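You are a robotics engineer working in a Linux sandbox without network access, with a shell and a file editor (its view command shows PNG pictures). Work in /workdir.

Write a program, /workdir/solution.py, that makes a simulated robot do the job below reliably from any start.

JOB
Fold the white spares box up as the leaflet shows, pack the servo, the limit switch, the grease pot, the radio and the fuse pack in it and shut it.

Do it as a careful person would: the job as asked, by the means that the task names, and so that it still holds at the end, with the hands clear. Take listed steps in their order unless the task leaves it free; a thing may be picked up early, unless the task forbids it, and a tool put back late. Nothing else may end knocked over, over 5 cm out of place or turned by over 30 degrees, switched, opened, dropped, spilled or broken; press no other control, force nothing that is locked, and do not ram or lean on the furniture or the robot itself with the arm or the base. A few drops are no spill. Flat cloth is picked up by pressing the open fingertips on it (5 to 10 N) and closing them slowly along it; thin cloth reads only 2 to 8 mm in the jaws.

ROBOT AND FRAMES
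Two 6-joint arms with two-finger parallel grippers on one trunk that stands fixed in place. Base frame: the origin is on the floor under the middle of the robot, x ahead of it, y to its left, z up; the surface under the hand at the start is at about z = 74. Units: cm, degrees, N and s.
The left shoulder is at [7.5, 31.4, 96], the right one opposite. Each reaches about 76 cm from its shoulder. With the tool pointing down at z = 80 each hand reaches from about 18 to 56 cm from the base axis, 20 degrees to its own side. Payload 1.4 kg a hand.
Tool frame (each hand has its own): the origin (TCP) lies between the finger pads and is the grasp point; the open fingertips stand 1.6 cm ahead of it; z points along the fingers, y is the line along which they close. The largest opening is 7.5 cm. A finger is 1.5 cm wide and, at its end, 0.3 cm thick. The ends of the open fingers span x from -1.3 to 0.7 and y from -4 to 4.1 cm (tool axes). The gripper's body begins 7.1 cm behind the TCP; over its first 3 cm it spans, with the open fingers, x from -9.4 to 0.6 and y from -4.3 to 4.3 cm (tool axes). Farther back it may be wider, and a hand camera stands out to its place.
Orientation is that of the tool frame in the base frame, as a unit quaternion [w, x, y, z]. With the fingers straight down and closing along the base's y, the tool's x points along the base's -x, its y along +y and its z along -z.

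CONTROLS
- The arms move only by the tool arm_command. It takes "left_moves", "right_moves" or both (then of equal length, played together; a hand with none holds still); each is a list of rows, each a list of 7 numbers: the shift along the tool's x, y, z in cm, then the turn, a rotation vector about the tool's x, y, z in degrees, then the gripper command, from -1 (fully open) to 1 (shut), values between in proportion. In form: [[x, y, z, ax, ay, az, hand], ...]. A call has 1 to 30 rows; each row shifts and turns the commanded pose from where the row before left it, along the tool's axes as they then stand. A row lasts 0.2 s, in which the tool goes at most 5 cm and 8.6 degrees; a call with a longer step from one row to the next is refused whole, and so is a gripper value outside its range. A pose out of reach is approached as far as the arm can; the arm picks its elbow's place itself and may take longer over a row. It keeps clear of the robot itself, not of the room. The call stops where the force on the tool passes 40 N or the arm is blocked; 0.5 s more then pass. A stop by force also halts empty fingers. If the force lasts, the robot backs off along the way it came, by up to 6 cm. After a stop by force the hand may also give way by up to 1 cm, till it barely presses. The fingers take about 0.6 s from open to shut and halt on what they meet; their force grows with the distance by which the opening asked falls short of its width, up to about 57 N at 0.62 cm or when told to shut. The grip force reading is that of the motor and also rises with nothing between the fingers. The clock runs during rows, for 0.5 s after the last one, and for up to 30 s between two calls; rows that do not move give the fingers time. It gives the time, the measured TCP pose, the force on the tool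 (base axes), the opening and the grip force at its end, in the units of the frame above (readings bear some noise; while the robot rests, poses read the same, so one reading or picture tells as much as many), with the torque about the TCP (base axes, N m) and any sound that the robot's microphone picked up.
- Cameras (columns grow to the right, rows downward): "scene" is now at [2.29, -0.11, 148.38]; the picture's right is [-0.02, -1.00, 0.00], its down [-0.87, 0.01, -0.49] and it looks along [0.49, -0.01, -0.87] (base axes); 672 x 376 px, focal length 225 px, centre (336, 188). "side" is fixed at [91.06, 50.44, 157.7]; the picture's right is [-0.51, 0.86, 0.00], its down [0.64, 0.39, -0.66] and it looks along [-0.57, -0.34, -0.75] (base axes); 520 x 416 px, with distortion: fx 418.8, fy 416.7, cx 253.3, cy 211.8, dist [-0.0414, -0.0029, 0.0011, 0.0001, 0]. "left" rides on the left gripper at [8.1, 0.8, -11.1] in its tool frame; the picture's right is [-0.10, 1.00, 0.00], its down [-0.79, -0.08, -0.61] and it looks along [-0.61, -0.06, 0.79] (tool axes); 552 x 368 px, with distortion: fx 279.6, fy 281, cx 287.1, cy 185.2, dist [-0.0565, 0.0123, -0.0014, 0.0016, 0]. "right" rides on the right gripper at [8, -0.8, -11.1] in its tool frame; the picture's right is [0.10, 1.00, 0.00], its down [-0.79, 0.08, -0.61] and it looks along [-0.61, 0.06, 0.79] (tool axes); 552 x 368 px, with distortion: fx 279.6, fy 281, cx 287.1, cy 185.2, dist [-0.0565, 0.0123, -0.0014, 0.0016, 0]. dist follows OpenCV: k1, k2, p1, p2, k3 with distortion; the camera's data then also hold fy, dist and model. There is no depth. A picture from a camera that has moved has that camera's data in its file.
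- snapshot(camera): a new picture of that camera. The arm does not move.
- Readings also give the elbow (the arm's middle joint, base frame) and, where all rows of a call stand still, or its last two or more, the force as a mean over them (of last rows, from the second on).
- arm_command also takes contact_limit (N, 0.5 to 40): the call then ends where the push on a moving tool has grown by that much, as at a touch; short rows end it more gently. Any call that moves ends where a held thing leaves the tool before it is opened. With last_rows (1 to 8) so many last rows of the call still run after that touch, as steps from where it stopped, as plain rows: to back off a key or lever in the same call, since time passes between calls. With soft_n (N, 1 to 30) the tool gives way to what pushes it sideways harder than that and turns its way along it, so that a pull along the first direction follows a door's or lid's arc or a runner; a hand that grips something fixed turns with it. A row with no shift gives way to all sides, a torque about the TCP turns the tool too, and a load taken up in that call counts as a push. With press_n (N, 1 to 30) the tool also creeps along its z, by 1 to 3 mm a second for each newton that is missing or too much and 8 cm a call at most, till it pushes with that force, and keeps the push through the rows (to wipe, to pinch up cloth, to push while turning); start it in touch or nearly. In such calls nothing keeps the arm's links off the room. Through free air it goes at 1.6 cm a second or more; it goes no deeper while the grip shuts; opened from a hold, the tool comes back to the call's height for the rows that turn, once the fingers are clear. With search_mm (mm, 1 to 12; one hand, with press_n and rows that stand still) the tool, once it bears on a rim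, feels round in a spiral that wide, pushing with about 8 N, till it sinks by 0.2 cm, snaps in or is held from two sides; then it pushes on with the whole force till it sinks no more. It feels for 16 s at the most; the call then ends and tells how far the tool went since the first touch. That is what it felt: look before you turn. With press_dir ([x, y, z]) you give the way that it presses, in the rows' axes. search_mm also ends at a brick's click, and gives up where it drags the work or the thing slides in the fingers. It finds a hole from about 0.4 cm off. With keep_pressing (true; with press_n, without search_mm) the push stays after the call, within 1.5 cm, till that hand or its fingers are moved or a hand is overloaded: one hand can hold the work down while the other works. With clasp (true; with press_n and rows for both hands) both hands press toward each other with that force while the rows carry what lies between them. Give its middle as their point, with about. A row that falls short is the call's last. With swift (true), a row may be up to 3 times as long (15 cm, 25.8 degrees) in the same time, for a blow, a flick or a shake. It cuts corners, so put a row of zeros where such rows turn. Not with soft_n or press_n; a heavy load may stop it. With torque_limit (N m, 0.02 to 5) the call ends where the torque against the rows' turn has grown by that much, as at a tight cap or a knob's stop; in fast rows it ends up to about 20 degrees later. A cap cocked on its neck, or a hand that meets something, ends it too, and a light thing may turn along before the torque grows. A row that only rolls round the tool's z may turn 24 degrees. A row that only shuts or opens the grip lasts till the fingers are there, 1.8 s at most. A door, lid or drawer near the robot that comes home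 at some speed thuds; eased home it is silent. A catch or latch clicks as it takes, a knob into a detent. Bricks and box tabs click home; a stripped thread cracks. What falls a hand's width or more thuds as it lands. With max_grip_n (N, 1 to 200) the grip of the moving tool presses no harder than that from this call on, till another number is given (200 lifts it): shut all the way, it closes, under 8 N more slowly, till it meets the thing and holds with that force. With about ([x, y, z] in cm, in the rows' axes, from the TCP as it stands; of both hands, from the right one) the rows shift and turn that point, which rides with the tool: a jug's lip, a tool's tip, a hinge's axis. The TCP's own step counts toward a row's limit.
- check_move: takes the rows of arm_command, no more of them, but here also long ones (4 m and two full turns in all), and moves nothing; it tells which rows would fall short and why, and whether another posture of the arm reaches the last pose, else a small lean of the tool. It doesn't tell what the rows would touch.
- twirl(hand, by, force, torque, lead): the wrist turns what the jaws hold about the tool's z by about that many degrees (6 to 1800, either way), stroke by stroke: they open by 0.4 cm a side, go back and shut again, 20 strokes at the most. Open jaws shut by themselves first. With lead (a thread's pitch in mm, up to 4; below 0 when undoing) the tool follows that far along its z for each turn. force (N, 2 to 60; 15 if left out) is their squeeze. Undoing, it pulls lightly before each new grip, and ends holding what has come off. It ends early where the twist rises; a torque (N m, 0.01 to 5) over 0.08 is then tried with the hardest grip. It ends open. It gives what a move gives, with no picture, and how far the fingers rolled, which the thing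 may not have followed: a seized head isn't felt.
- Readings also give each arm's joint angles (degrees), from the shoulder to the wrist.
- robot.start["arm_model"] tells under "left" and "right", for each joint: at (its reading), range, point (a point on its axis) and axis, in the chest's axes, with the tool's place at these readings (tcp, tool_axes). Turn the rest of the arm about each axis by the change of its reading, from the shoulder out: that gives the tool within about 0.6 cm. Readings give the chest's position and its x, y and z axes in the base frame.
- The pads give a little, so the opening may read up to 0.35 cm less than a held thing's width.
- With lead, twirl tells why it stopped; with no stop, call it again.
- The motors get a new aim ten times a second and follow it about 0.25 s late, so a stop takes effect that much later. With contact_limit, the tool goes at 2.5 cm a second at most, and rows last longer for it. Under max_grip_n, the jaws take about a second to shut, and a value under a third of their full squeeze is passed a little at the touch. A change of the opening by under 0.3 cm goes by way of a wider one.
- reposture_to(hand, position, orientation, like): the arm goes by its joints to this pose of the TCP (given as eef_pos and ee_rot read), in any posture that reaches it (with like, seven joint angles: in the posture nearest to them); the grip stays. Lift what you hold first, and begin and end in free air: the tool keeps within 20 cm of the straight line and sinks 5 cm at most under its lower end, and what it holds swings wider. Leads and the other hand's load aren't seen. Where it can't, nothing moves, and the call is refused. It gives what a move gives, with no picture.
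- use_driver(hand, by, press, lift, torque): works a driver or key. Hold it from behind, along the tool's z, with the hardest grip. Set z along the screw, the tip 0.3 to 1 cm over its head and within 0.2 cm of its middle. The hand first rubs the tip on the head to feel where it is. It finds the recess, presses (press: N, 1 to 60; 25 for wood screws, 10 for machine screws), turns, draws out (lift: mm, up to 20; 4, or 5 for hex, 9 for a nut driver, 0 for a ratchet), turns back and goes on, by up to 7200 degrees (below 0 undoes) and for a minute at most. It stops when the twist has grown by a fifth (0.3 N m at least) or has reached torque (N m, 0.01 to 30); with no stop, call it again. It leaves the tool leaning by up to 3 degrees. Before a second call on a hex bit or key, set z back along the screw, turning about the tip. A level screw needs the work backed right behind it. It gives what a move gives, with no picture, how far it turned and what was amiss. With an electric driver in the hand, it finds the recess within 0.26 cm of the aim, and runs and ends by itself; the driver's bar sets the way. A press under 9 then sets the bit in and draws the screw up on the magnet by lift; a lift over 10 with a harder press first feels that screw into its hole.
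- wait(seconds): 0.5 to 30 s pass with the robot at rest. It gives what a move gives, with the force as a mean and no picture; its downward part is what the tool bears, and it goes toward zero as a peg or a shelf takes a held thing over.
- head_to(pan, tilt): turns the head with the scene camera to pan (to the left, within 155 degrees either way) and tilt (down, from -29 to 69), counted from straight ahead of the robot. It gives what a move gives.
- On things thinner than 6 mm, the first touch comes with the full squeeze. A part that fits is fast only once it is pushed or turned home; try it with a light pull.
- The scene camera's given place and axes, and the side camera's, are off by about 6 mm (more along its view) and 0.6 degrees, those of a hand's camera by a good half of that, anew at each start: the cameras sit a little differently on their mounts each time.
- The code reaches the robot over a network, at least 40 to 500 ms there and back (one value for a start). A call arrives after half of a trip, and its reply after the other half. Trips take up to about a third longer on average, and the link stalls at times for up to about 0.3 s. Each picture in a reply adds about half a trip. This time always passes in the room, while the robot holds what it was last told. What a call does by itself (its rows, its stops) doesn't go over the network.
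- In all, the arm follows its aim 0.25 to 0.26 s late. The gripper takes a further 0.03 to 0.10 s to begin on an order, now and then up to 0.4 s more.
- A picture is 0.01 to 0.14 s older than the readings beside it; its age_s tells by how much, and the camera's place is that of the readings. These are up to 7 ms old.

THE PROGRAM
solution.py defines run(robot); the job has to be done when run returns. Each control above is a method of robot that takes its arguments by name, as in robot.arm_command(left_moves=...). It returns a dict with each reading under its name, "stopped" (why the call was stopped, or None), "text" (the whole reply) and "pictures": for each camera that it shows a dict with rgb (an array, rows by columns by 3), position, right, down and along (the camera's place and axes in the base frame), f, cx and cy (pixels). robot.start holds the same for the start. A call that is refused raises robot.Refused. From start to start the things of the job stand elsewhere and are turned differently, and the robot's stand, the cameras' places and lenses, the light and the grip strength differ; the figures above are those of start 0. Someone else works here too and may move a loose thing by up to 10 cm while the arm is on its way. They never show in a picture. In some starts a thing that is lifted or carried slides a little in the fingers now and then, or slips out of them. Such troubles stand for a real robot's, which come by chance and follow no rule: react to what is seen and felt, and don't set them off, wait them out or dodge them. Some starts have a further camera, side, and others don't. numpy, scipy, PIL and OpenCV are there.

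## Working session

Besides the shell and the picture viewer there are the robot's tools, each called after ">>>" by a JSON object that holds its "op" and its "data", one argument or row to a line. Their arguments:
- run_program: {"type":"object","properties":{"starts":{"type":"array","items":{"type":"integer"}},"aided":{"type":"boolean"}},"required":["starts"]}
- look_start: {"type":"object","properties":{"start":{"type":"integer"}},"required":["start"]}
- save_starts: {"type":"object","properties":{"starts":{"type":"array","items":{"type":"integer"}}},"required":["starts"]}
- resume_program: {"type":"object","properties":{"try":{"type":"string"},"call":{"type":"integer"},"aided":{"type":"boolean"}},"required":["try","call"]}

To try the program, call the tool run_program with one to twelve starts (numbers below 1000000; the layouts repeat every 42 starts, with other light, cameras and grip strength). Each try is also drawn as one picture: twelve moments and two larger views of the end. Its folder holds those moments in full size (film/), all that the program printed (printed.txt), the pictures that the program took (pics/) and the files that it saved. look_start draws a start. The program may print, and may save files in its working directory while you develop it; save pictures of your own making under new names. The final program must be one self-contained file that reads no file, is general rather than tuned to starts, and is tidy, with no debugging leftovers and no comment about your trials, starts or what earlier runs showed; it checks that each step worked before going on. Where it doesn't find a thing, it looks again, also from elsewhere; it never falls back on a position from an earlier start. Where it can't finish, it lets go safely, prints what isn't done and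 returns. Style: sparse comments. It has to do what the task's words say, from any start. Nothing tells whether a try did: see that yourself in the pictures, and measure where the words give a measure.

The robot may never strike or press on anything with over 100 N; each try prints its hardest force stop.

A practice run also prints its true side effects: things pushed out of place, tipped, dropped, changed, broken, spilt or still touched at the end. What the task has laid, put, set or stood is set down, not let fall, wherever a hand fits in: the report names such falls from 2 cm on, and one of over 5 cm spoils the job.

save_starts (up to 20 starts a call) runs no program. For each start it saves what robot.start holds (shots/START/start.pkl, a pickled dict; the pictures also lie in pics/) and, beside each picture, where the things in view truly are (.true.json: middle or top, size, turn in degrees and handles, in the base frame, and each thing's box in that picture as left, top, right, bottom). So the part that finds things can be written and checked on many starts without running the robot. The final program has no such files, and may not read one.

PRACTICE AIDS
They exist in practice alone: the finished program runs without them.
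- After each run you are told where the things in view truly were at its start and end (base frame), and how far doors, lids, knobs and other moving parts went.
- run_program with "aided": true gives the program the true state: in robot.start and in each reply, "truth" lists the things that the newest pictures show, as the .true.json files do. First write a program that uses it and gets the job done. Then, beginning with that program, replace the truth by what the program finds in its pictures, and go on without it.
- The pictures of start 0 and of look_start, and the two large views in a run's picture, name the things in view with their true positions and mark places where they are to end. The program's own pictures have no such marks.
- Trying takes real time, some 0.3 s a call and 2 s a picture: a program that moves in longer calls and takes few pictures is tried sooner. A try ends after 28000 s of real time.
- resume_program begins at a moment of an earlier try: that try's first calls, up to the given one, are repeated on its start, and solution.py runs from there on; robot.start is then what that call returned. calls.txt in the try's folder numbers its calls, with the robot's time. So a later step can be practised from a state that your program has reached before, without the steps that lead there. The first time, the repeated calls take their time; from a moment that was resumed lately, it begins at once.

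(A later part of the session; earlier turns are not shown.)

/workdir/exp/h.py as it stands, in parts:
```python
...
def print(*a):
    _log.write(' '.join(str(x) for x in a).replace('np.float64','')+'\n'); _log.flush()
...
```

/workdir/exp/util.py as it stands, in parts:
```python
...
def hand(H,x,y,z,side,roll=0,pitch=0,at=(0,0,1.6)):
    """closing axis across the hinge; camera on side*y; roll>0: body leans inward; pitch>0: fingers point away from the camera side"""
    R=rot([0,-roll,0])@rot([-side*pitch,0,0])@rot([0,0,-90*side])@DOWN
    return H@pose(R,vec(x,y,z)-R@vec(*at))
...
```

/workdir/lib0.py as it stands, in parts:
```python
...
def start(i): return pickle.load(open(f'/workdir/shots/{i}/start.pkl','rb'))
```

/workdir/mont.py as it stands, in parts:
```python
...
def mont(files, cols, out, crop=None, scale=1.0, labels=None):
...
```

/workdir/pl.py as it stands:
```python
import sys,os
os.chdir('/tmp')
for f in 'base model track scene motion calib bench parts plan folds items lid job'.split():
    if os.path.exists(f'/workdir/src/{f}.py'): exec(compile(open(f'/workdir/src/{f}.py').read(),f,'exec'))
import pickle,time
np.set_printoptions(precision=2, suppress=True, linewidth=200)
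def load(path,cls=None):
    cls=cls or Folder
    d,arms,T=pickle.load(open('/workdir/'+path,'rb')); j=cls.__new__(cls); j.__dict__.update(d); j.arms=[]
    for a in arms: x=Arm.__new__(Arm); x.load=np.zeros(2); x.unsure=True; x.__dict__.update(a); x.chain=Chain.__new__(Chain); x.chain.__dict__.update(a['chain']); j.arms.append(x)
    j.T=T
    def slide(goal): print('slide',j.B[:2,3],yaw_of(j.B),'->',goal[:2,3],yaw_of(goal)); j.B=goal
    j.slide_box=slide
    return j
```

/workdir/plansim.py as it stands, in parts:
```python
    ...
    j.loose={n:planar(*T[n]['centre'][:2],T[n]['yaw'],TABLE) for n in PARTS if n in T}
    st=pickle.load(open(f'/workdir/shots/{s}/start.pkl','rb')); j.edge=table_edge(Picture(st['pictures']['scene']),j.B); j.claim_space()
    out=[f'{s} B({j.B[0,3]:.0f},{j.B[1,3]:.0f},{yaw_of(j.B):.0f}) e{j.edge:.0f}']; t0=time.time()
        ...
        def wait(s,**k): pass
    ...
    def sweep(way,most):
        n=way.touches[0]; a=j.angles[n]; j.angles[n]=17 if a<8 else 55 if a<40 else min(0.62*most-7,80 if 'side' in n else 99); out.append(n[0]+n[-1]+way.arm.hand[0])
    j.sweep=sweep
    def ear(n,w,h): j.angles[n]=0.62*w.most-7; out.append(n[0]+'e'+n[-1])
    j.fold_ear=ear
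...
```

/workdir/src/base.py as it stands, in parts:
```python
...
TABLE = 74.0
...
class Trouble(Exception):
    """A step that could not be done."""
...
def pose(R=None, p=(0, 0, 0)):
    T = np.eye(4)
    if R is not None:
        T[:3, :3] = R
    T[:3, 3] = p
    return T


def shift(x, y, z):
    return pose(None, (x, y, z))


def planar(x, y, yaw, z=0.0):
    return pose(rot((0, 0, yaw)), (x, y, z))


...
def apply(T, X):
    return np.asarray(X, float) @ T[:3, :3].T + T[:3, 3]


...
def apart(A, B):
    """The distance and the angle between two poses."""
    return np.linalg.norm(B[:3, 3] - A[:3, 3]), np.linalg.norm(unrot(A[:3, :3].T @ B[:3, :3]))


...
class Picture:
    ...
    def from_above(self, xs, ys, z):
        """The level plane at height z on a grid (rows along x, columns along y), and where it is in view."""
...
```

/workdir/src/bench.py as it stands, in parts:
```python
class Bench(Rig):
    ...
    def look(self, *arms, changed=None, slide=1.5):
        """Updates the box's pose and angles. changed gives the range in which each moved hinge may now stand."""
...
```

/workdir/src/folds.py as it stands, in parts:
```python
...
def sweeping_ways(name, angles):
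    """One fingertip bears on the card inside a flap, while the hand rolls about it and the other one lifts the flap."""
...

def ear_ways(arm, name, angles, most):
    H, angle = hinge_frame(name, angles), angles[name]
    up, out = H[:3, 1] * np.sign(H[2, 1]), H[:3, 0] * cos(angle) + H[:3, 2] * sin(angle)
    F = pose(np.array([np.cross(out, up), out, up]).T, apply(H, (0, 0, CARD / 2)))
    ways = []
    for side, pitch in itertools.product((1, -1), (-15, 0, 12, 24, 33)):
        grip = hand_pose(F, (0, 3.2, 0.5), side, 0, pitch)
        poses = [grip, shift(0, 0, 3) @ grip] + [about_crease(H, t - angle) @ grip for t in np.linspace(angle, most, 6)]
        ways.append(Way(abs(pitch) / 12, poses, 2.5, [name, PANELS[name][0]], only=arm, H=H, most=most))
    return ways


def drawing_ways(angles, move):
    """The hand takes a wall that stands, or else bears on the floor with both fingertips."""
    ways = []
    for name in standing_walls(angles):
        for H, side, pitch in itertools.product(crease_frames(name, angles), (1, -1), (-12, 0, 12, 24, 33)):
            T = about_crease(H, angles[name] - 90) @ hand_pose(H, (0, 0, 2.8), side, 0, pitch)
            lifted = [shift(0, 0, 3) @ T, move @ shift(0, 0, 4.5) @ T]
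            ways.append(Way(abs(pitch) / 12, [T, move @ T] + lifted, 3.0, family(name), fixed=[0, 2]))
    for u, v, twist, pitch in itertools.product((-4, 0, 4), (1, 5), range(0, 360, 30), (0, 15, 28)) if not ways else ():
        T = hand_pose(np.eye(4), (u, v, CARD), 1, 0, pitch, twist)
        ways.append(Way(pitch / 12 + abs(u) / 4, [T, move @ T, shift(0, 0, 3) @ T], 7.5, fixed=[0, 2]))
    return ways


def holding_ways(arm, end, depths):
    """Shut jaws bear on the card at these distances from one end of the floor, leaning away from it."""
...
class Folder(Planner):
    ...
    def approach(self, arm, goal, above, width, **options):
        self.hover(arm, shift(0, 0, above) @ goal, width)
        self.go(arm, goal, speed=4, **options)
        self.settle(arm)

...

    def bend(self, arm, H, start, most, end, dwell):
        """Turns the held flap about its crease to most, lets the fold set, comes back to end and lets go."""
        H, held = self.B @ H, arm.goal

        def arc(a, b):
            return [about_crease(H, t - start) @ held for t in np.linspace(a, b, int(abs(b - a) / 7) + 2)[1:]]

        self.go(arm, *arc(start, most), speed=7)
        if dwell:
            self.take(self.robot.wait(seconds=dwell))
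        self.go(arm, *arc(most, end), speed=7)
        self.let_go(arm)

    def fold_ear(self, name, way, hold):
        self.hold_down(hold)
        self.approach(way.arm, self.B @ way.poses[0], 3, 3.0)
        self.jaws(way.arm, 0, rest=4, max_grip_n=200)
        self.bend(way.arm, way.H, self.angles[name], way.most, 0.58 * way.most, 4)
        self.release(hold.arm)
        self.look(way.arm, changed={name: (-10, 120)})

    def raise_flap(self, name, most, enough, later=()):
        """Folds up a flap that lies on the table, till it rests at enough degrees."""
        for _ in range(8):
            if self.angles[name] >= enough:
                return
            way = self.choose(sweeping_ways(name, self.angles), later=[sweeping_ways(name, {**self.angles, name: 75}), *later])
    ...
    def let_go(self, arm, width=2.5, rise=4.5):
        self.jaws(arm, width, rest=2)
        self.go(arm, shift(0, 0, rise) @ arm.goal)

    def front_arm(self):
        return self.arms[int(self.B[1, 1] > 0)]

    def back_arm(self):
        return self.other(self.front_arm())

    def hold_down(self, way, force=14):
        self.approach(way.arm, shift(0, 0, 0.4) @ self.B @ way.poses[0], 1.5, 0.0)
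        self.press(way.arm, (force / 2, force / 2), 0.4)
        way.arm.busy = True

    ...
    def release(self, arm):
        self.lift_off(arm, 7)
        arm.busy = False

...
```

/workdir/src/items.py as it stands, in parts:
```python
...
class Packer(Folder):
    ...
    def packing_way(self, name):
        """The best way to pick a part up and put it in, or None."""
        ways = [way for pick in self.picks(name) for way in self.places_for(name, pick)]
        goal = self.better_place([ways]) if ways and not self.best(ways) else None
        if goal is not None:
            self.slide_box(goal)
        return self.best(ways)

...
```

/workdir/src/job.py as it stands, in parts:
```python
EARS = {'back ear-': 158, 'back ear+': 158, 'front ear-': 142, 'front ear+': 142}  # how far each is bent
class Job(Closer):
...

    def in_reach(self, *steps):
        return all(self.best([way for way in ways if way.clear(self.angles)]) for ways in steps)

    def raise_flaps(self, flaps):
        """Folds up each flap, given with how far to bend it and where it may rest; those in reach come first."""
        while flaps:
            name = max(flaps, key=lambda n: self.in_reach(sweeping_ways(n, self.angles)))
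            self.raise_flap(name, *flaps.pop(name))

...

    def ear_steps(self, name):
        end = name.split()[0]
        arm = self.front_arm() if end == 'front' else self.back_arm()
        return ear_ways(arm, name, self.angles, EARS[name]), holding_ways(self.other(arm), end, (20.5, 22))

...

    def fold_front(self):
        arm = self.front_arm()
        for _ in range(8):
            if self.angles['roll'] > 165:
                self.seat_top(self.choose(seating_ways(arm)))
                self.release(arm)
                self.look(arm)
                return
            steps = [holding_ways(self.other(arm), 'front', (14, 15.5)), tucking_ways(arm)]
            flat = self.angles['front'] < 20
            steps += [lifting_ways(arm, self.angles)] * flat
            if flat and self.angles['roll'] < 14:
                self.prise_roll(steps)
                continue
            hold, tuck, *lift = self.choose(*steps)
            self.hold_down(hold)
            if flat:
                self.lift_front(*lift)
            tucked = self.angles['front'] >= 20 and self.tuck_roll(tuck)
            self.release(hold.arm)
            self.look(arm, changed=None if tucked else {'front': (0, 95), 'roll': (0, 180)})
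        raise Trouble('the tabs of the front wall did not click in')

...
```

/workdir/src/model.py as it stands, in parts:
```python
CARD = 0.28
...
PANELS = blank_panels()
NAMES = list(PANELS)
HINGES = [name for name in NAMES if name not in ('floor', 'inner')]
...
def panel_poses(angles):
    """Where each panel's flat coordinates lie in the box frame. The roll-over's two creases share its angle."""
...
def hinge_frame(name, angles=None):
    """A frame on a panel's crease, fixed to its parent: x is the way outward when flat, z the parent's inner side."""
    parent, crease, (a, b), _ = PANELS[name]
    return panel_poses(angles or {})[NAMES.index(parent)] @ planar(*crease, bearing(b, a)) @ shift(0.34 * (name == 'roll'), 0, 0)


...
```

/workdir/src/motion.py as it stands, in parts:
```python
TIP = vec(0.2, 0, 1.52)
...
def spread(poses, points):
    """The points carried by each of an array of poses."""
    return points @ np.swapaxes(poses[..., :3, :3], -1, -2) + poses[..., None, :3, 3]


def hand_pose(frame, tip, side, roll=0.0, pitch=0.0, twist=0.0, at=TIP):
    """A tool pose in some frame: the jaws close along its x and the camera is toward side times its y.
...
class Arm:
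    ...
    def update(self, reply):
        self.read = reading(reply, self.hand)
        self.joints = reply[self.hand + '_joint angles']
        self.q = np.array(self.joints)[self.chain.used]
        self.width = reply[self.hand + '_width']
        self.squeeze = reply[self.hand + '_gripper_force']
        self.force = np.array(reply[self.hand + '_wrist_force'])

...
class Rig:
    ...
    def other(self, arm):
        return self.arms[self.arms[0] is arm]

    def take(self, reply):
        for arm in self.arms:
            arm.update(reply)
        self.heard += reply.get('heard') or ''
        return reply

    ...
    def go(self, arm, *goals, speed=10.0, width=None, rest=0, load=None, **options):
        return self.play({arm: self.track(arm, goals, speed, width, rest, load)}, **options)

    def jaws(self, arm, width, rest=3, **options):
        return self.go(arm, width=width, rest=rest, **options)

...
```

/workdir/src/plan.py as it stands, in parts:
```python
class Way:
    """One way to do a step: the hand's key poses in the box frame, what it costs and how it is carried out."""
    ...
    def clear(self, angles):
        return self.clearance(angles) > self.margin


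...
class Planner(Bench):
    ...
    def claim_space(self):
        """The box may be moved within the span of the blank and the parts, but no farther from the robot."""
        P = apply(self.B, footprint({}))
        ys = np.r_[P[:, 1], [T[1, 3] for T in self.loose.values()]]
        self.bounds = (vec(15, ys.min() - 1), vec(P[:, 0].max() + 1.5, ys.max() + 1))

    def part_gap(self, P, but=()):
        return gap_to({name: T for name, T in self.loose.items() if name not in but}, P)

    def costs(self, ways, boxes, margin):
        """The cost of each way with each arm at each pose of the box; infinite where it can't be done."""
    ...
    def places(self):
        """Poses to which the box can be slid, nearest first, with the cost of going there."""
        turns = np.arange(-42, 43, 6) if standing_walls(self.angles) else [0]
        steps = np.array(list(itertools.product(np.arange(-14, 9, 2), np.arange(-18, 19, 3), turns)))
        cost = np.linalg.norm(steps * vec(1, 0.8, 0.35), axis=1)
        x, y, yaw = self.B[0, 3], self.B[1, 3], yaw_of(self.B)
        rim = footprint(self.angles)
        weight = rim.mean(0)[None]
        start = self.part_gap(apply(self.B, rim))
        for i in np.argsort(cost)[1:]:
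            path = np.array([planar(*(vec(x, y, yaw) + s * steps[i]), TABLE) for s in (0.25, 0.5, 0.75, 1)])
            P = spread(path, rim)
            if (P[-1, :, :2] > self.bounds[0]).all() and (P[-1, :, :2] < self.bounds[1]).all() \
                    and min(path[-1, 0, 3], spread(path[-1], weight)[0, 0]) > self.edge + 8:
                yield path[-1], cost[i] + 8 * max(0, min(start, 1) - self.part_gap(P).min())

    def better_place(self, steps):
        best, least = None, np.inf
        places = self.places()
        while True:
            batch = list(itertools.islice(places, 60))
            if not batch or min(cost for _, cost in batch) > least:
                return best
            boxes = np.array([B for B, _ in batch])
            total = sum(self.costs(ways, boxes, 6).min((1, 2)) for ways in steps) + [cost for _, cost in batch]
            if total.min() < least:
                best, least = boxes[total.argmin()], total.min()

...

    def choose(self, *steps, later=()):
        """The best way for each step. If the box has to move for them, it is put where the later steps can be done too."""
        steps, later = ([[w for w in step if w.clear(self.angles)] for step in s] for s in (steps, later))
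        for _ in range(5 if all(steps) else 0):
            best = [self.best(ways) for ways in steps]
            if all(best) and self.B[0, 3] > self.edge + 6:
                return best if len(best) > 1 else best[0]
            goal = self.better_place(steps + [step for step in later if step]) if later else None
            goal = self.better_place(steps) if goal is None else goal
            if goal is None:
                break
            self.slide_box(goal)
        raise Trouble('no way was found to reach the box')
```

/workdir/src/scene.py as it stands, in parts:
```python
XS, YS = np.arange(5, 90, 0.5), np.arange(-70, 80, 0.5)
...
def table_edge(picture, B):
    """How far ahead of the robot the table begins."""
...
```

```bash
cd /workdir; cat > t2.py <<'E'
exec(open('/workdir/pl.py').read())
import json
from PIL import Image
sys.path.insert(0,'/workdir'); from mont import mont
def things(f):
    d=json.load(open(f)); return d if isinstance(d,list) else d['things']
ims=[];lab=[];o=[]
for s in range(42):
    T={t['name']:t for t in things(f'/workdir/shots/{s}/pics/000_scene.true.json')}
    b=T['white spares box']; B=planar(*b['centre'][:2],b['yaw'],TABLE)
    st=pickle.load(open(f'/workdir/shots/{s}/start.pkl','rb')); p=Picture(st['pictures']['scene']); e=table_edge(p,B)
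    o.append(f"{s}:x{b['centre'][0]:.0f},e{e:.0f}")
    if e>31:
        im=p.from_above(XS,YS,TABLE)[0].astype(np.uint8).copy(); im[int((e-5)*2)]=(255,0,0); ims.append(Image.fromarray(im[::-1,::-1]).resize((450,255))); lab.append(f'{s} {e}')
print(' '.join(o)); mont(ims,4,'/workdir/v/a.png',labels=lab)
E
python3 t2.py
```

```text
0:x38,e22 1:x42,e22 2:x51,e32 3:x43,e28 4:x46,e32 5:x39,e22 6:x48,e32 7:x46,e28 8:x38,e23 9:x49,e40 10:x43,e28 11:x51,e38 12:x49,e27 13:x42,e22 14:x44,e28 15:x53,e32 16:x46,e28 17:x36,e22 18:x50,e26 19:x47,e42 20:x42,e28 21:x41,e22 22:x38,e9 23:x46,e28 24:x46,e26 25:x36,e21 26:x43,e23 27:x46,e32 28:x40,e28 29:x41,e22 30:x33,e19 31:x47,e33 32:x43,e28 33:x50,e32 34:x49,e38 35:x45,e36 36:x42,e24 37:x44,e28 38:x38,e23 39:x46,e32 40:x46,e28 41:x36,e22
```

View /workdir/v/a.png

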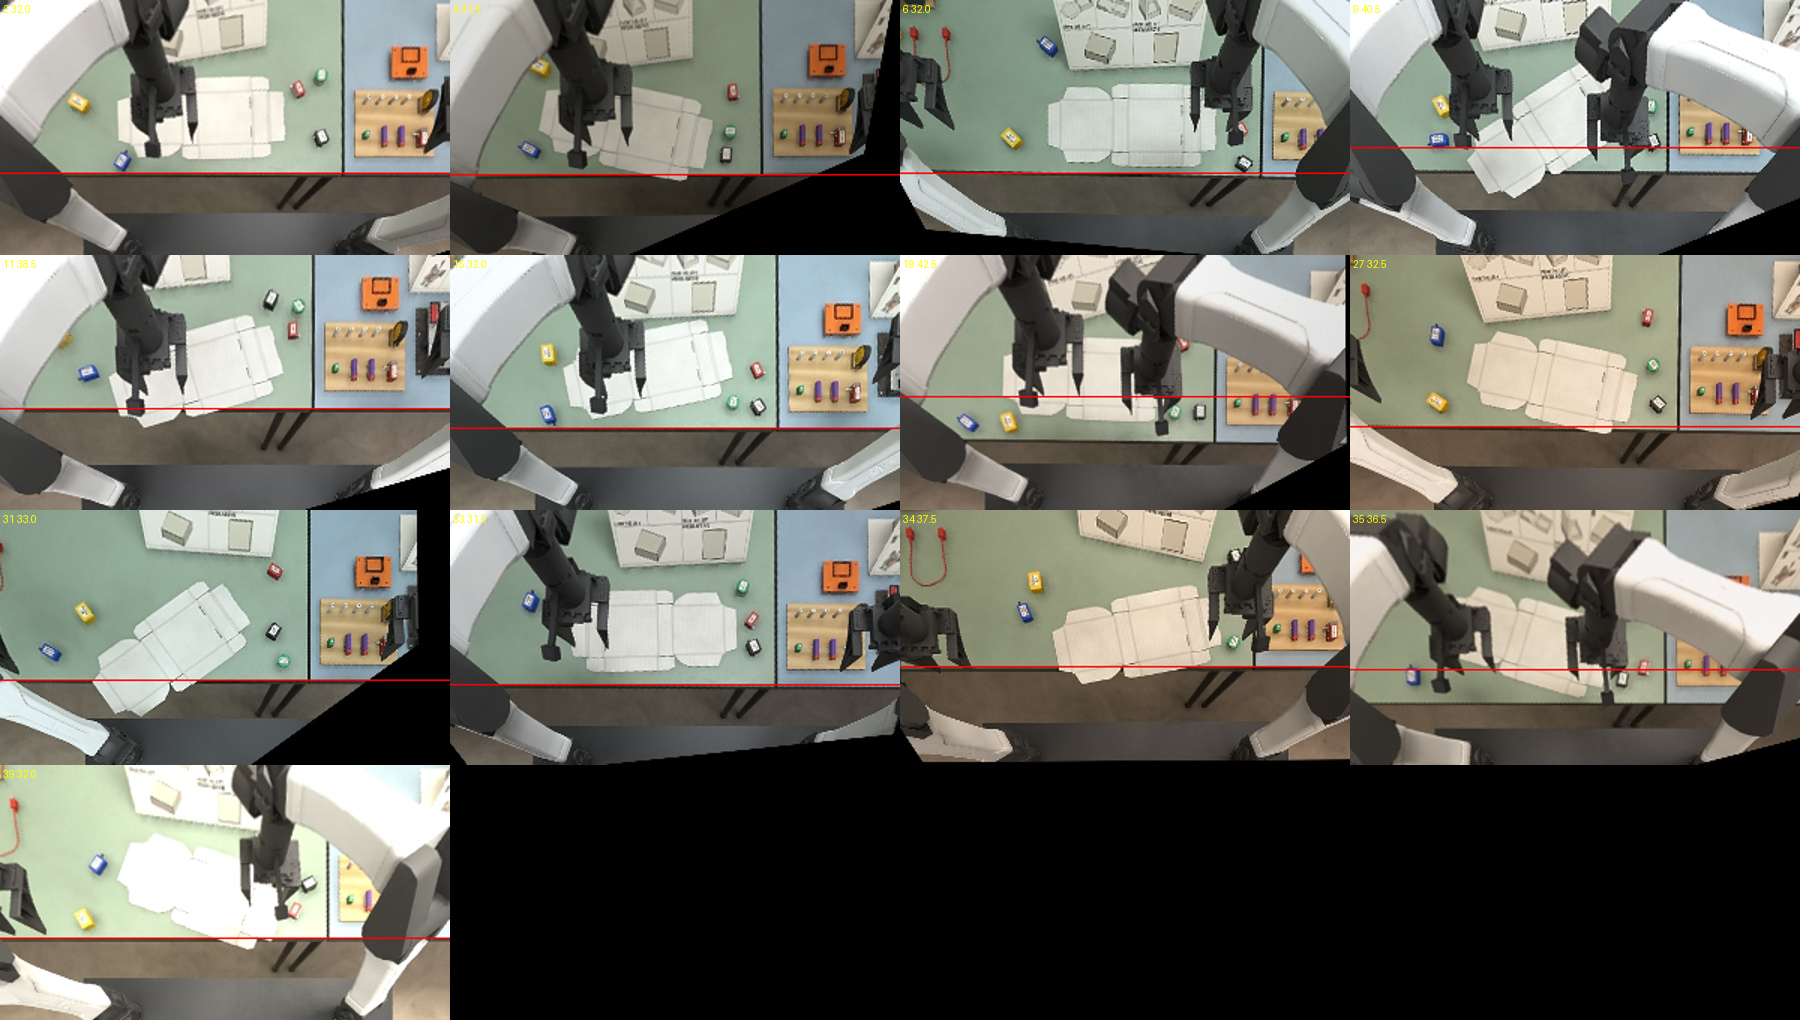

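```bash
cd /workdir; grep -H edge runs/056*/log.txt; cat > t1.py <<'E'
exec(open('/workdir/pl.py').read())
j=load('runs/068_start13/ck_raised.pkl',Job); L,R=j.arms
j.angles={n:0.0 for n in HINGES}; j.angles.update({'side+':80,'side-':80})
j.loose={}; j.edge=0
for base in (0,180):
  j.B=planar(40,0,base,TABLE)
  S={n:j.ear_steps(n)[0] for n in EARS}; S['holdb']=j.ear_steps('back ear+')[1]; S['holdf']=j.ear_steps('front ear+')[1]
  S={k:[w for w in v if w.clear(j.angles)] for k,v in S.items()}
  print({k:len(v) for k,v in S.items()})
  for k,ws in S.items():
    print(k)
    for yaw in (-60,-45,-30,-15,0,15,30,45,60):
        row=''
        for y in (-18,-9,0,9,18):
            boxes=np.array([planar(x,y,base+yaw,TABLE) for x in range(33,55,3)])
            c=j.costs(ws,boxes,4).min((1,2))
            row+=''.join('.' if not np.isfinite(x) else str(min(int(x),9)) for x in c)+'  '
        if row.strip('. '): print(f'{yaw:4d}',row)
E
python3 t1.py
```

```text
runs/056_start0/log.txt:edge 21.5
runs/056_start13/log.txt:edge 21.5
runs/056_start22/log.txt:edge 22.0
runs/056_start33/log.txt:edge 32.0
runs/056_start39/log.txt:edge 30.5
runs/056_start7/log.txt:edge 27.5
{'back ear-': 10, 'back ear+': 10, 'front ear-': 10, 'front ear+': 10, 'holdb': 34, 'holdf': 34}
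back ear-
 -60 01122...  0001124.  0000011.  000001..  223.....  
 -45 001112..  00000112  00000011  00000001  00000003  
 -30 0001114.  00000011  00000001  00000000  00000000  
 -15 ........  21110011  10000000  10000000  10000000  
   0 ........  ........  ..321111  .3000000  .1000000  
  15 ........  ........  ........  .....332  ...00000  
back ear+
 -45 ........  ........  ........  0.......  2.......  
 -30 ........  ........  ........  02......  002.....  
 -15 ........  ........  03......  003.....  000.....  
   0 ........  ........  003.....  0002....  0001....  
  15 ........  ........  0001....  00002...  00001...  
  30 ........  ........  ........  000001..  000000..  
  45 ........  ........  ........  ........  0000000.  
  60 ........  ........  ........  ........  23......  
front ear-
 -60 ........  ........  ...3....  ........  ........  
 -15 ...00000  .....332  ........  ........  ........  
   0 .1000000  .3000000  ..321111  ........  ........  
  15 10000000  10000000  10000000  21110011  ........  
  30 00000000  00000000  00000001  00000011  0001113.  
  45 00000001  00000001  00000011  00000112  001112..  
  60 00000023  00000012  00000113  0001122.  011224..  
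front ear+
 -60 10000000  ........  ........  ........  ........  
 -45 0000000.  0000000.  ..33.2..  ........  ........  
 -30 0000004.  000001..  00000...  3.21....  ........  
 -15 000014..  00001...  0001....  00......  ........  
   0 0001....  0002....  001.....  1.......  ........  
  15 000.....  003.....  03......  ........  ........  
  30 002.....  02......  ........  ........  ........  
  45 2.......  0.......  ........  ........  ........  
holdb
 -60 ...00000  ..400000  ..300000  ..300000  ..300000  
 -45 ..100000  ..000000  .3000000  .3000000  .3000000  
 -30 .0000000  .0000000  .0000000  30000000  20000000  
 -15 00000000  00000000  00000000  00000000  00000000  
   0 00000001  00000000  00000000  00000001  00000011  
  15 00000112  00000011  00000111  00000112  00011122  
  30 0001122.  00001223  00011224  0001122.  011222..  
  45 01123...  011124..  011224..  11223...  1224....  
  60 1225....  1124....  1225....  224.....  3.......  
holdf
 -60 3.......  224.....  1225....  1124....  1225....  
 -45 1224....  11223...  011224..  011124..  01123...  
 -30 011222..  0001122.  00011224  00001223  0001122.  
 -15 00011122  00000112  00000111  00000011  00000112  
   0 00000011  00000001  00000000  00000000  00000001  
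  15 00000000  00000000  00000000  00000000  00000000  
  30 20000000  30000000  .0000000  .0000000  .0000000  
  45 .3000000  .3000000  .3000000  ..000000  ..100000  
  60 ..300000  ..300000  ..300000  ..400000  ...00000  
{'back ear-': 10, 'back ear+': 10, 'front ear-': 10, 'front ear+': 10, 'holdb': 34, 'holdf': 34}
back ear-
 -60 233.....  ........  ........  ........  ........  
 -45 0000000.  ........  ........  ........  ........  
 -30 000000..  000001..  ........  ........  ........  
 -15 00001...  00002...  0001....  ........  ........  
   0 0001....  0002....  003.....  ........  ........  
  15 000.....  003.....  03......  ........  ........  
  30 002.....  02......  ........  ........  ........  
  45 2.......  0.......  ........  ........  ........  
back ear+
 -15 ...00000  .....332  ........  ........  ........  
   0 .1000000  .3000000  ..321111  ........  ........  
  15 10000000  10000000  10000000  21110011  ........  
  30 00000000  00000000  00000001  00000011  0001113.  
  45 00000003  00000001  00000011  00000112  001112..  
  60 223.....  000001..  0000011.  0001124.  01122...  
front ear-
 -45 ........  ........  ........  0.......  2.......  
 -30 ........  ........  ........  02......  002.....  
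 -15 ........  ........  03......  003.....  000.....  
   0 ........  1.......  001.....  0002....  0001....  
  15 ........  00......  0001....  00001...  000014..  
  30 ........  3.21....  00000...  000001..  0000004.  
  45 ........  ........  ..33.2..  0000000.  0000000.  
  60 ........  ........  ........  ........  10000000  
front ear+
 -60 011224..  0001122.  00000113  00000012  00000023  
 -45 001112..  00000112  00000011  00000001  00000001  
 -30 0001114.  00000011  00000001  00000000  00000000  
 -15 ........  21110011  10000000  10000000  10000000  
   0 ........  ........  ..321111  .3000000  .1000000  
  15 ........  ........  ........  .....332  ...00000  
  60 ........  ........  ...3....  ........  ........  
holdb
 -60 3.......  224.....  1225....  1124....  1225....  
 -45 1224....  11223...  011224..  011124..  01123...  
 -30 011222..  0001122.  00011224  00001223  0001122.  
 -15 00011122  00000112  00000111  00000011  00000112  
   0 00000011  00000001  00000000  00000000  00000001  
  15 00000000  00000000  00000000  00000000  00000000  
  30 20000000  30000000  .0000000  .0000000  .0000000  
  45 .3000000  .3000000  .3000000  ..000000  ..100000  
  60 ..300000  ..300000  ..300000  ..400000  ...00000  
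holdf
 -60 ...00000  ..400000  ..300000  ..300000  ..300000  
 -45 ..100000  ..000000  .3000000  .3000000  .3000000  
 -30 .0000000  .0000000  .0000000  30000000  20000000  
 -15 00000000  00000000  00000000  00000000  00000000  
   0 00000001  00000000  00000000  00000001  00000011  
  15 00000112  00000011  00000111  00000112  00011122  
  30 0001122.  00001223  00011224  0001122.  011222..  
  45 01123...  011124..  011224..  11223...  1224....  
  60 1225....  1124....  1225....  224.....  3.......  
```

```bash
cd /workdir; python3 - <<'E'
s=open('src/plan.py').read()
s=s.replace("and min(path[-1, 0, 3], spread(path[-1], weight)[0, 0]) > self.edge + 8:","and min(path[-1, 0, 3] - 2, spread(path[-1], weight)[0, 0]) > self.edge + 4.5:")
s=s.replace("""                yield path[-1], cost[i] + 8 * max(0, min(start, 1) - self.part_gap(P).min())""","""                overhang = max(0, self.edge + 10 - path[-1, 0, 3])
                yield path[-1], cost[i] + overhang + 8 * max(0, min(start, 1) - self.part_gap(P).min())""")
s=s.replace("""    def better_place(self, steps):
        best, least = None, np.inf""","""    def better_place(self, steps):
        \"\"\"The cost of sliding the box to where all these steps can be done, and that pose; None if there is none.\"\"\"
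        best, least = None, np.inf""")
s=s.replace("""> least:
                return best""","""> least:
                return least, best""")
s=s.replace("self.B[0, 3] > self.edge + 6:","self.B[0, 3] > self.edge + 5:")
s=s.replace("goal = self.better_place(steps + [step for step in later if step]) if later else None","goal = self.better_place(steps + [step for step in later if step])[1] if later else None")
s=s.replace("goal = self.better_place(steps) if goal is None else goal","goal = self.better_place(steps)[1] if goal is None else goal")
s=s.replace("""    def choose(self""","""    def easiest(self, options):
        \"\"\"The key of those steps that are in reach, or else of those for which the box has to move least.\"\"\"
        options = {key: [[w for w in step if w.clear(self.angles)] for step in steps] for key, steps in options.items()}
        ready = [key for key, steps in options.items() if all(map(self.best, steps))]
        return ready[0] if ready else min(options, key=lambda key: self.better_place(options[key])[0] if all(options[key]) else np.inf)

    def choose(self""")
open('src/plan.py','w').write(s)
s=open('src/items.py').read()
s=s.replace("goal = self.better_place([ways]) if","goal = self.better_place([ways])[1] if")
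open('src/items.py','w').write(s)
s=open('src/job.py').read()
a=s.index("    def in_reach"); b=s.index("    def raise_flaps")
s=s[:a]+s[b:]
s=s.replace("name = max(flaps, key=lambda n: self.in_reach(sweeping_ways(n, self.angles)))","name = self.easiest({name: [sweeping_ways(name, self.angles)] for name in flaps})")
a=s.index("    def ear_steps"); b=s.index("    def fold_front")
s=s[:a]+'''    def ear_steps(self, name, arm):
        """One hand turns the ear, while the other one holds the card down well away from it."""
        end = 'front' if arm is self.front_arm() else 'back'
        depths = (20.5, 22) if name.startswith(end) else (36, 38)
        return ear_ways(arm, name, self.angles, EARS[name]), holding_ways(self.other(arm), end, depths)

    def fold_ears(self):
        front, back = self.front_arm(), self.back_arm()
        for _ in range(10):
            names = [name for name, most in EARS.items() if self.angles[name] < 0.5 * most]
            if not names:
                return
            jobs = [(name, back) for name in names if 'back' in name] + [(name, front) for name in names]
            options = {job: self.ear_steps(*job) for job in jobs}
            job = self.easiest(options)
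            self.fold_ear(job[0], *self.choose(*options[job]))
        raise Trouble('the ears did not fold in')

'''+s[b:]
open('src/job.py','w').write(s)
s=open('plansim.py').read()
s=s.replace("j.claim_space()","j.edge={9:32,19:28,35:27,22:22}.get(s,j.edge); j.claim_space()")
s=s.replace("out.append(n[0]+'e'+n[-1])","out.append(n[0]+'e'+n[-1]+w.arm.hand[0])")
s=s.replace("out.append(n[0]+n[-1]+way.arm.hand[0])","a<8 and out.append(n[0]+n[-1]+way.arm.hand[0])")
open('plansim.py','w').write(s)
E
export OMP_NUM_THREADS=1; (timeout 570 python3 plansim.py $(seq 0 2 41) > v/o1.txt 2>&1 &  timeout 570 python3 plansim.py $(seq 1 2 41) > v/o2.txt 2>&1; wait); cat v/o1.txt v/o2.txt
```

```text
0 B(38,10,18) e22 s+l s-l be+l fe-r >(40,13,6) be-l >(34,7,-6) fe+r rll tuck w+l w-l fpl hoist raise 11s
2 B(51,4,2) e32 s-l >(47,1,-10) s+r be-l >(47,-2,-4) fe-r >(43,-2,-16) fe+r >(39,-5,14) be+l rlr >(43,-2,-22) tuck w-l >(43,-5,2) w+l fpl hoist raise 31s
4 B(46,12,-12) e32 s-l >(44,12,-18) s+l be-l >(50,9,12) fe-r >(46,9,24) be+l >(40,6,-18) fe+r rll tuck w+l w-l fpl hoist >(42,3,0) raise 25s
6 B(48,-5,1) e32 s-r >(46,-5,-5) s+r be-l fe-r >(44,-8,-11) fe+r >(42,1,19) be+l rlr >(42,-2,-17) tuck w-l >(42,-2,1) w+l fpl hoist raise 21s
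8 B(38,-1,8) e23 s+r s-l be+l be-r fe-r fe+r rlr >(36,-4,2) tuck w+l w-l fpl hoist raise 8s
10 B(43,5,14) e28 s+l s-l be+l be-r fe-r >(37,5,-4) fe+r rll >(35,5,-10) tuck w+l w-l fpl hoist raise 11s
12 B(49,-12,-6) e27 s+r s-r be-r fe-r >(45,-12,-12) fe+r >(35,-15,12) be+r rlr tuck w+l >(37,-18,6) fpl w-l hoist raise 22s
14 B(44,0,29) e28 s+l s-l be-r fe-r >(44,0,23) be+l >(38,0,11) fe+r rlr >(36,-3,-1) tuck w+l w-l fpl hoist raise 16s
16 B(46,-14,-5) e28 s+r s-r be-r fe-r >(44,-14,-11) fe+r >(36,-16,7) be+r >(36,-14,7) rlr tuck w+l >(38,-16,1) w-l fpl hoist raise 20s
18 B(50,0,2) e26 s-r >(46,0,8) s+l be-r fe-r >(42,3,14) be+l >(38,0,8) fe+r rlr >(36,0,-4) tuck w+l w-l fpl hoist raise 17s
20 B(42,-7,32) e28 s+l s-r be-r fe-r >(38,-1,20) be+l >(36,-4,14) fe+r rlr >(36,-10,8) tuck w+l fpl >(38,-13,2) w-l hoist raise 15s
22 B(38,5,-4) e22 s+l s-l be-l be+l fe+r >(42,5,8) fe-r rlr >(36,5,-10) tuck w+l w-l fpl hoist raise 11s
24 B(46,6,-25) e26 s+r s-r be-l >(44,3,-31) fe+r >(38,6,-13) be+l >(46,3,5) fe-r rlr >(42,6,-25) tuck w+l >(40,6,-19) w-l fpl hoist >(38,0,-7) raise 42s
26 B(43,-4,-7) e23 s+r s-r be-l fe-r fe+r >(37,2,-13) be+l rlr tuck w+l w-l fpl hoist raise 12s
28 B(40,-4,-10) e28 s+r s-r be-l fe+r >(40,-4,-4) fe-r >(38,-1,8) be+l rlr >(36,-4,2) tuck w+l w-l fpl hoist raise 16s
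30 B(33,10,13) e19 s+l s-l be+l >(35,6,13) fe-r >(33,6,7) fe+r >(37,6,1) be-l rll >(35,4,-5) tuck w+l w-l fpl hoist raise 16s
32 B(43,2,-26) e28 s+r s-r be-l fe+r >(45,2,4) fe-r >(41,2,16) be+l rlr >(39,2,-14) tuck w+l w-l fpl hoist >(39,2,-2) raise 29s
34 B(49,-8,11) e38 s-r >(47,1,11) s+l be-r fe-r >(45,-8,-7) fe+r TROUBLE no way was found to reach the box 8s
36 B(42,-5,11) e24 s+r s-r be-r fe-r >(40,-2,17) be+l >(36,-2,11) fe+r rlr >(34,-2,-1) tuck w+l w-l fpl hoist raise 13s
38 B(38,-2,-4) e23 s+r s-l be-l fe+r >(38,-2,2) fe-r be+l rlr >(36,-2,-4) tuck w+l w-l fpl hoist raise 11s
40 B(46,3,-15) e28 s+r s-r be-l >(42,-0,-21) fe+r >(38,6,-9) be+l >(40,-0,3) fe-r rlr >(38,-0,-9) tuck w+l w-l fpl hoist raise 23s
1 B(42,4,-12) e22 s+l s-l be-l >(40,4,-18) fe+r >(36,7,-18) be+l >(44,1,0) fe-r rlr >(38,1,-12) tuck w+l w-l fpl hoist raise 20s
3 B(43,-4,-15) e28 s+r s-r be-l fe+r >(43,-4,-3) fe-r >(39,-0,9) be+l rlr >(37,-4,-3) tuck w+l w-l fpl hoist raise 18s
5 B(39,-7,-17) e22 s+r s-r be-l fe+r >(39,-7,1) fe-r >(37,-7,13) be+l rlr >(37,-7,-5) tuck w+l w-l fpl hoist raise 17s
7 B(46,3,23) e28 s+l s-l be-r fe-r >(44,3,23) be+l >(38,0,5) fe+r rlr >(38,0,-13) tuck w+l w-l fpl hoist raise 18s
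9 B(49,7,33) e32 s+l s-l be+l be-r fe-r >(39,4,-9) fe+r rll >(41,7,-27) tuck w+l w-l >(39,10,-21) fpl hoist >(41,7,3) raise 20s
11 B(51,6,16) e38 s+l >(49,6,16) s-l be-r fe-r >(47,6,28) be+l TROUBLE no way was found to reach the box 13s
13 B(42,2,18) e22 s+l s-l be+l be-r fe-r >(38,-2,6) fe+r rlr >(36,-2,0) tuck w+l w-l fpl hoist raise 9s
15 B(53,6,12) e32 s-l >(51,6,18) s+l be-r fe-r >(45,6,24) be+l >(39,3,-6) fe+r rlr >(41,3,-18) tuck w+l w-l >(41,3,0) fpl hoist raise 23s
17 B(36,8,25) e22 s+l s-l be+l fe-r >(40,2,13) be-r >(34,5,13) fe+r rlr >(34,5,-5) tuck w+l w-l fpl hoist raise 12s
19 B(47,10,-1) e28 s+l s-l be-l >(47,6,11) fe-r >(45,6,23) be+l >(37,6,-13) fe+r rll tuck w+l w-l fpl hoist >(37,6,-1) raise 27s
21 B(41,3,9) e22 s+l s-l be+l be-r fe-r >(39,3,9) fe+r rlr >(37,6,-9) tuck w+l w-l fpl hoist raise 11s
23 B(46,2,17) e28 s+l s-l be-r fe-r >(42,5,17) be+l >(38,-1,5) fe+r rlr >(36,-1,-7) tuck w+l w-l fpl hoist raise 18s
25 B(36,10,-14) e21 s+l s-l be-l be+l fe+r >(44,4,4) fe-r rlr >(36,4,-8) tuck w+l w-l fpl hoist raise 12s
27 B(46,5,-11) e32 s+r s-l be-l >(48,2,7) fe-r >(42,5,13) be+l >(40,2,-5) fe+r rlr >(42,5,-23) tuck w-l >(42,5,1) w+l fpl hoist raise 24s
29 B(41,9,15) e22 s+l s-l be+l be-r fe-r >(37,3,9) fe+r rlr >(39,6,-15) tuck w+l w-l fpl hoist >(39,3,-3) raise 13s
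31 B(47,15,36) e33 s+l s-l be+l fe-r >(49,12,30) be-r TROUBLE no way was found to reach the box 11s
33 B(50,19,-179) e32 s+l >(46,19,-167) s-l be+l fe-l fe+l >(40,25,-179) be-l rll tuck w+l w-l fpl >(40,13,-179) hoist raise 23s
35 B(45,12,-17) e27 s-l >(43,12,-11) s+l be-l >(39,12,-5) be+l >(43,12,19) fe-r >(37,12,-23) fe+r rll tuck w+l w-l fpl hoist >(37,6,1) raise 33s
37 B(44,0,-19) e28 s+r s-r be-l fe+r >(46,-3,-1) fe-r >(40,0,11) be+l rlr >(38,0,-13) tuck w+l w-l fpl hoist raise 18s
39 B(46,4,-20) e32 s+r s-r be-l >(42,8,-26) fe+r >(40,10,-8) be+l >(42,8,10) fe-r rll >(42,8,-26) tuck w+l w-l >(40,10,-14) fpl hoist >(42,8,4) raise 31s
41 B(36,4,10) e22 s+l s-l be+l fe-r fe+r >(38,1,10) be-r rlr >(36,4,-8) tuck w+l w-l fpl hoist raise 9s
```

```bash
cd /workdir; python3 - <<'E'
s=open('src/folds.py').read()
a=s.index("def ear_ways"); b=s.index("def drawing_ways")
s=s[:a]+'''def ear_ways(arm, name, angles, most):
    """The jaws take an ear from above and turn it in. To reach farther, they may set its wall upright at first."""
    H, wall, ways = hinge_frame(name), PANELS[name][0], []
    up, out = H[:3, 1] * np.sign(H[:3, 1] @ H[:3, 3] * (1, 0, 0)).sum(), H[:3, 0]
    edge_on = pose(np.array([np.cross(out, up), out, up]).T, apply(H, (0, 0, CARD / 2)))
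    turns = np.r_[np.linspace(angles[name], most, 21), np.linspace(most, 0.58 * most, 9)]
    for first in (angles[wall], 92):
        walls = np.interp(turns - angles[name], (0, 40), (first, angles[wall]))
        ears = np.array([panel_poses({wall: a, name: b})[NAMES.index(name)] for a, b in zip(walls, turns)])
        for side, pitch in itertools.product((1, -1), (-15, 0, 12, 24, 33)):
            path = ears @ hand_pose(edge_on, (0, 3.2, 0.5), side, 0, pitch)
            ways.append(Way(abs(pitch) / 12 + (first == 92), [shift(0, 0, 3) @ path[0], *path[:21:4]], 2.5, [name, wall],
                            only=arm, path=path))
    return ways


'''+s[b:]
s=s.replace("np.sign(H[:3, 1] @ H[:3, 3] * (1, 0, 0)).sum()","np.sign(H[0, 1] * H[0, 3])")
a=s.index("    def bend("); b=s.index("    def raise_flap")
s=s[:a]+'''    def fold_ear(self, name, way, hold):
        arm, path = way.arm, self.B @ way.path
        self.hold_down(hold)
        self.approach(arm, path[0], 3, 3.5)
        self.jaws(arm, 0, rest=4, max_grip_n=200)
        self.go(arm, *path[1:21], speed=8)
        self.take(self.robot.wait(seconds=4))
        self.go(arm, *path[22:], speed=8)
        self.let_go(arm)
        self.release(hold.arm)
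        self.look(arm, changed={name: (-10, 120)})

'''+s[b:]
open('src/folds.py','w').write(s)
s=open('src/plan.py').read()
s=s.replace("np.arange(-42, 43, 6)","np.arange(-60, 61, 6)").replace("np.arange(-18, 19, 3)","np.arange(-21, 22, 3)")
open('src/plan.py','w').write(s)
E
cat > t3.py <<'E'
exec(open('/workdir/pl.py').read())
A={n:0.0 for n in HINGES}; A.update({'side+':80,'side-':80})
for n in EARS:
    w=ear_ways(None,n,A,158)[1]; print(n,[apply(T,TIP) for T in w.path[[0,11,20,-1]]],w.path[0][:3,2], apart(w.path[0],w.path[1]),apart(w.path[22],w.path[23]))
E
python3 t3.py
export OMP_NUM_THREADS=1; (timeout 570 python3 plansim.py 34 2 4 33 > v/o1.txt 2>&1 &  timeout 570 python3 plansim.py 11 31 9 15 > v/o2.txt 2>&1; wait); cat v/o1.txt v/o2.txt
```

```text
back ear- [array([-9.16, 12.  ,  3.05]), array([-6.02,  8.97,  3.6 ]), array([-7.98,  5.83,  3.25]), array([-6.01,  8.71,  3.6 ])] [ 0.17 -0.   -0.98] (np.float64(0.4133154506069677), np.float64(7.9)) (np.float64(0.4339459763491125), np.float64(8.29500000000002))
back ear+ [array([ 9.16, 12.  ,  3.05]), array([6.02, 8.97, 3.6 ]), array([7.98, 5.83, 3.25]), array([6.01, 8.71, 3.6 ])] [-0.17  0.   -0.98] (np.float64(0.41331545060696784), np.float64(7.9)) (np.float64(0.4339459763491125), np.float64(8.295000000000018))
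front ear- [array([ -9.16, -12.  ,   3.05]), array([-6.02, -8.97,  3.6 ]), array([-7.98, -5.83,  3.25]), array([-6.01, -8.71,  3.6 ])] [ 0.17  0.   -0.98] (np.float64(0.41331545060696784), np.float64(7.9)) (np.float64(0.4339459763491125), np.float64(8.295000000000018))
front ear+ [array([  9.16, -12.  ,   3.05]), array([ 6.02, -8.97,  3.6 ]), array([ 7.98, -5.83,  3.25]), array([ 6.01, -8.71,  3.6 ])] [-0.17 -0.   -0.98] (np.float64(0.4133154506069677), np.float64(7.900000000000001)) (np.float64(0.4339459763491125), np.float64(8.295000000000018))
Traceback (most recent call last):
  File "/workdir/plansim.py", line 33, in <module>
    j.fold_sides(); j.fold_ears(); j.fold_front(); j.fold_lid(); j.loose={}; j.fold_back()
                    ~~~~~~~~~~~^^
  File "job", line 42, in fold_ears
  File "/workdir/plansim.py", line 25, in ear
    def ear(n,w,h): j.angles[n]=0.62*w.most-7; out.append(n[0]+'e'+n[-1]+w.arm.hand[0])
                                     ^^^^^^
AttributeError: 'Way' object has no attribute 'most'. Did you mean: 'cost'?
Traceback (most recent call last):
  File "/workdir/plansim.py", line 33, in <module>
    j.fold_sides(); j.fold_ears(); j.fold_front(); j.fold_lid(); j.loose={}; j.fold_back()
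                    ~~~~~~~~~~~^^
  File "job", line 42, in fold_ears
  File "/workdir/plansim.py", line 25, in ear
    def ear(n,w,h): j.angles[n]=0.62*w.most-7; out.append(n[0]+'e'+n[-1]+w.arm.hand[0])
                                     ^^^^^^
AttributeError: 'Way' object has no attribute 'most'. Did you mean: 'cost'?
```

```bash
cd /workdir; sed -i 's/np.linspace(angles\[name\], most, 21), np.linspace(most, 0.58 \* most, 9)\]/np.linspace(angles[name], most, 12), np.linspace(0.9 * most, 0.58 * most, 4)]/; s/\*path\[:21:4\]\]/*path[:12:2], path[11]]/; s/\*path\[1:21\]/*path[1:12]/; s/\*path\[22:\]/*path[12:]/' src/folds.py; sed -i 's/0.62\*w.most-7/0.62*EARS[n]-7/' plansim.py
export OMP_NUM_THREADS=1; (timeout 570 python3 plansim.py 34 2 4 33 > v/o1.txt 2>&1 &  timeout 570 python3 plansim.py 11 31 9 15 > v/o2.txt 2>&1; wait); cat v/o1.txt v/o2.txt
```

```text
34 B(49,-8,11) e38 s-r >(47,1,11) s+l be-r fe-r >(45,-8,5) fe+r TROUBLE no way was found to reach the box 17s
2 B(51,4,2) e32 s-l >(47,1,-10) s+r be-l >(47,-2,-4) fe-r >(43,-2,-16) fe+r >(39,4,-28) be+l >(41,-2,-22) rlr tuck w-l >(43,-5,2) w+l fpl hoist raise 39s
4 B(46,12,-12) e32 s-l >(44,12,-18) s+l be-l be+l >(50,9,12) fe-r >(42,6,-24) fe+r rll tuck w+l w-l >(42,6,0) fpl hoist raise 20s
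33 B(50,19,-179) e32 s+l >(46,19,-167) s-l be+l fe-l fe+l >(42,22,175) be-l rll >(40,22,-173) tuck w+r w-r fpr >(40,13,-179) hoist raise 28s
11 B(51,6,16) e38 s+l >(49,6,16) s-l be-r fe-r >(47,6,28) be+l TROUBLE no way was found to reach the box 18s
31 B(47,15,36) e33 s+l s-l be+l fe-r >(49,12,30) be-r >(41,6,-30) fe+r >(43,9,-24) rll tuck w+l w-l >(41,12,-18) fpl hoist >(43,9,6) raise 30s
9 B(49,7,33) e32 s+l s-l be+l be-r fe-r >(41,4,-27) fe+r rll tuck w-l >(41,4,-3) w+l fpl hoist raise 17s
15 B(53,6,12) e32 s-l >(51,6,18) s+l be-r fe-r >(45,6,24) be+l >(39,3,-6) fe+r rlr >(41,3,-18) tuck w+l w-l >(41,3,0) fpl hoist raise 32s
```

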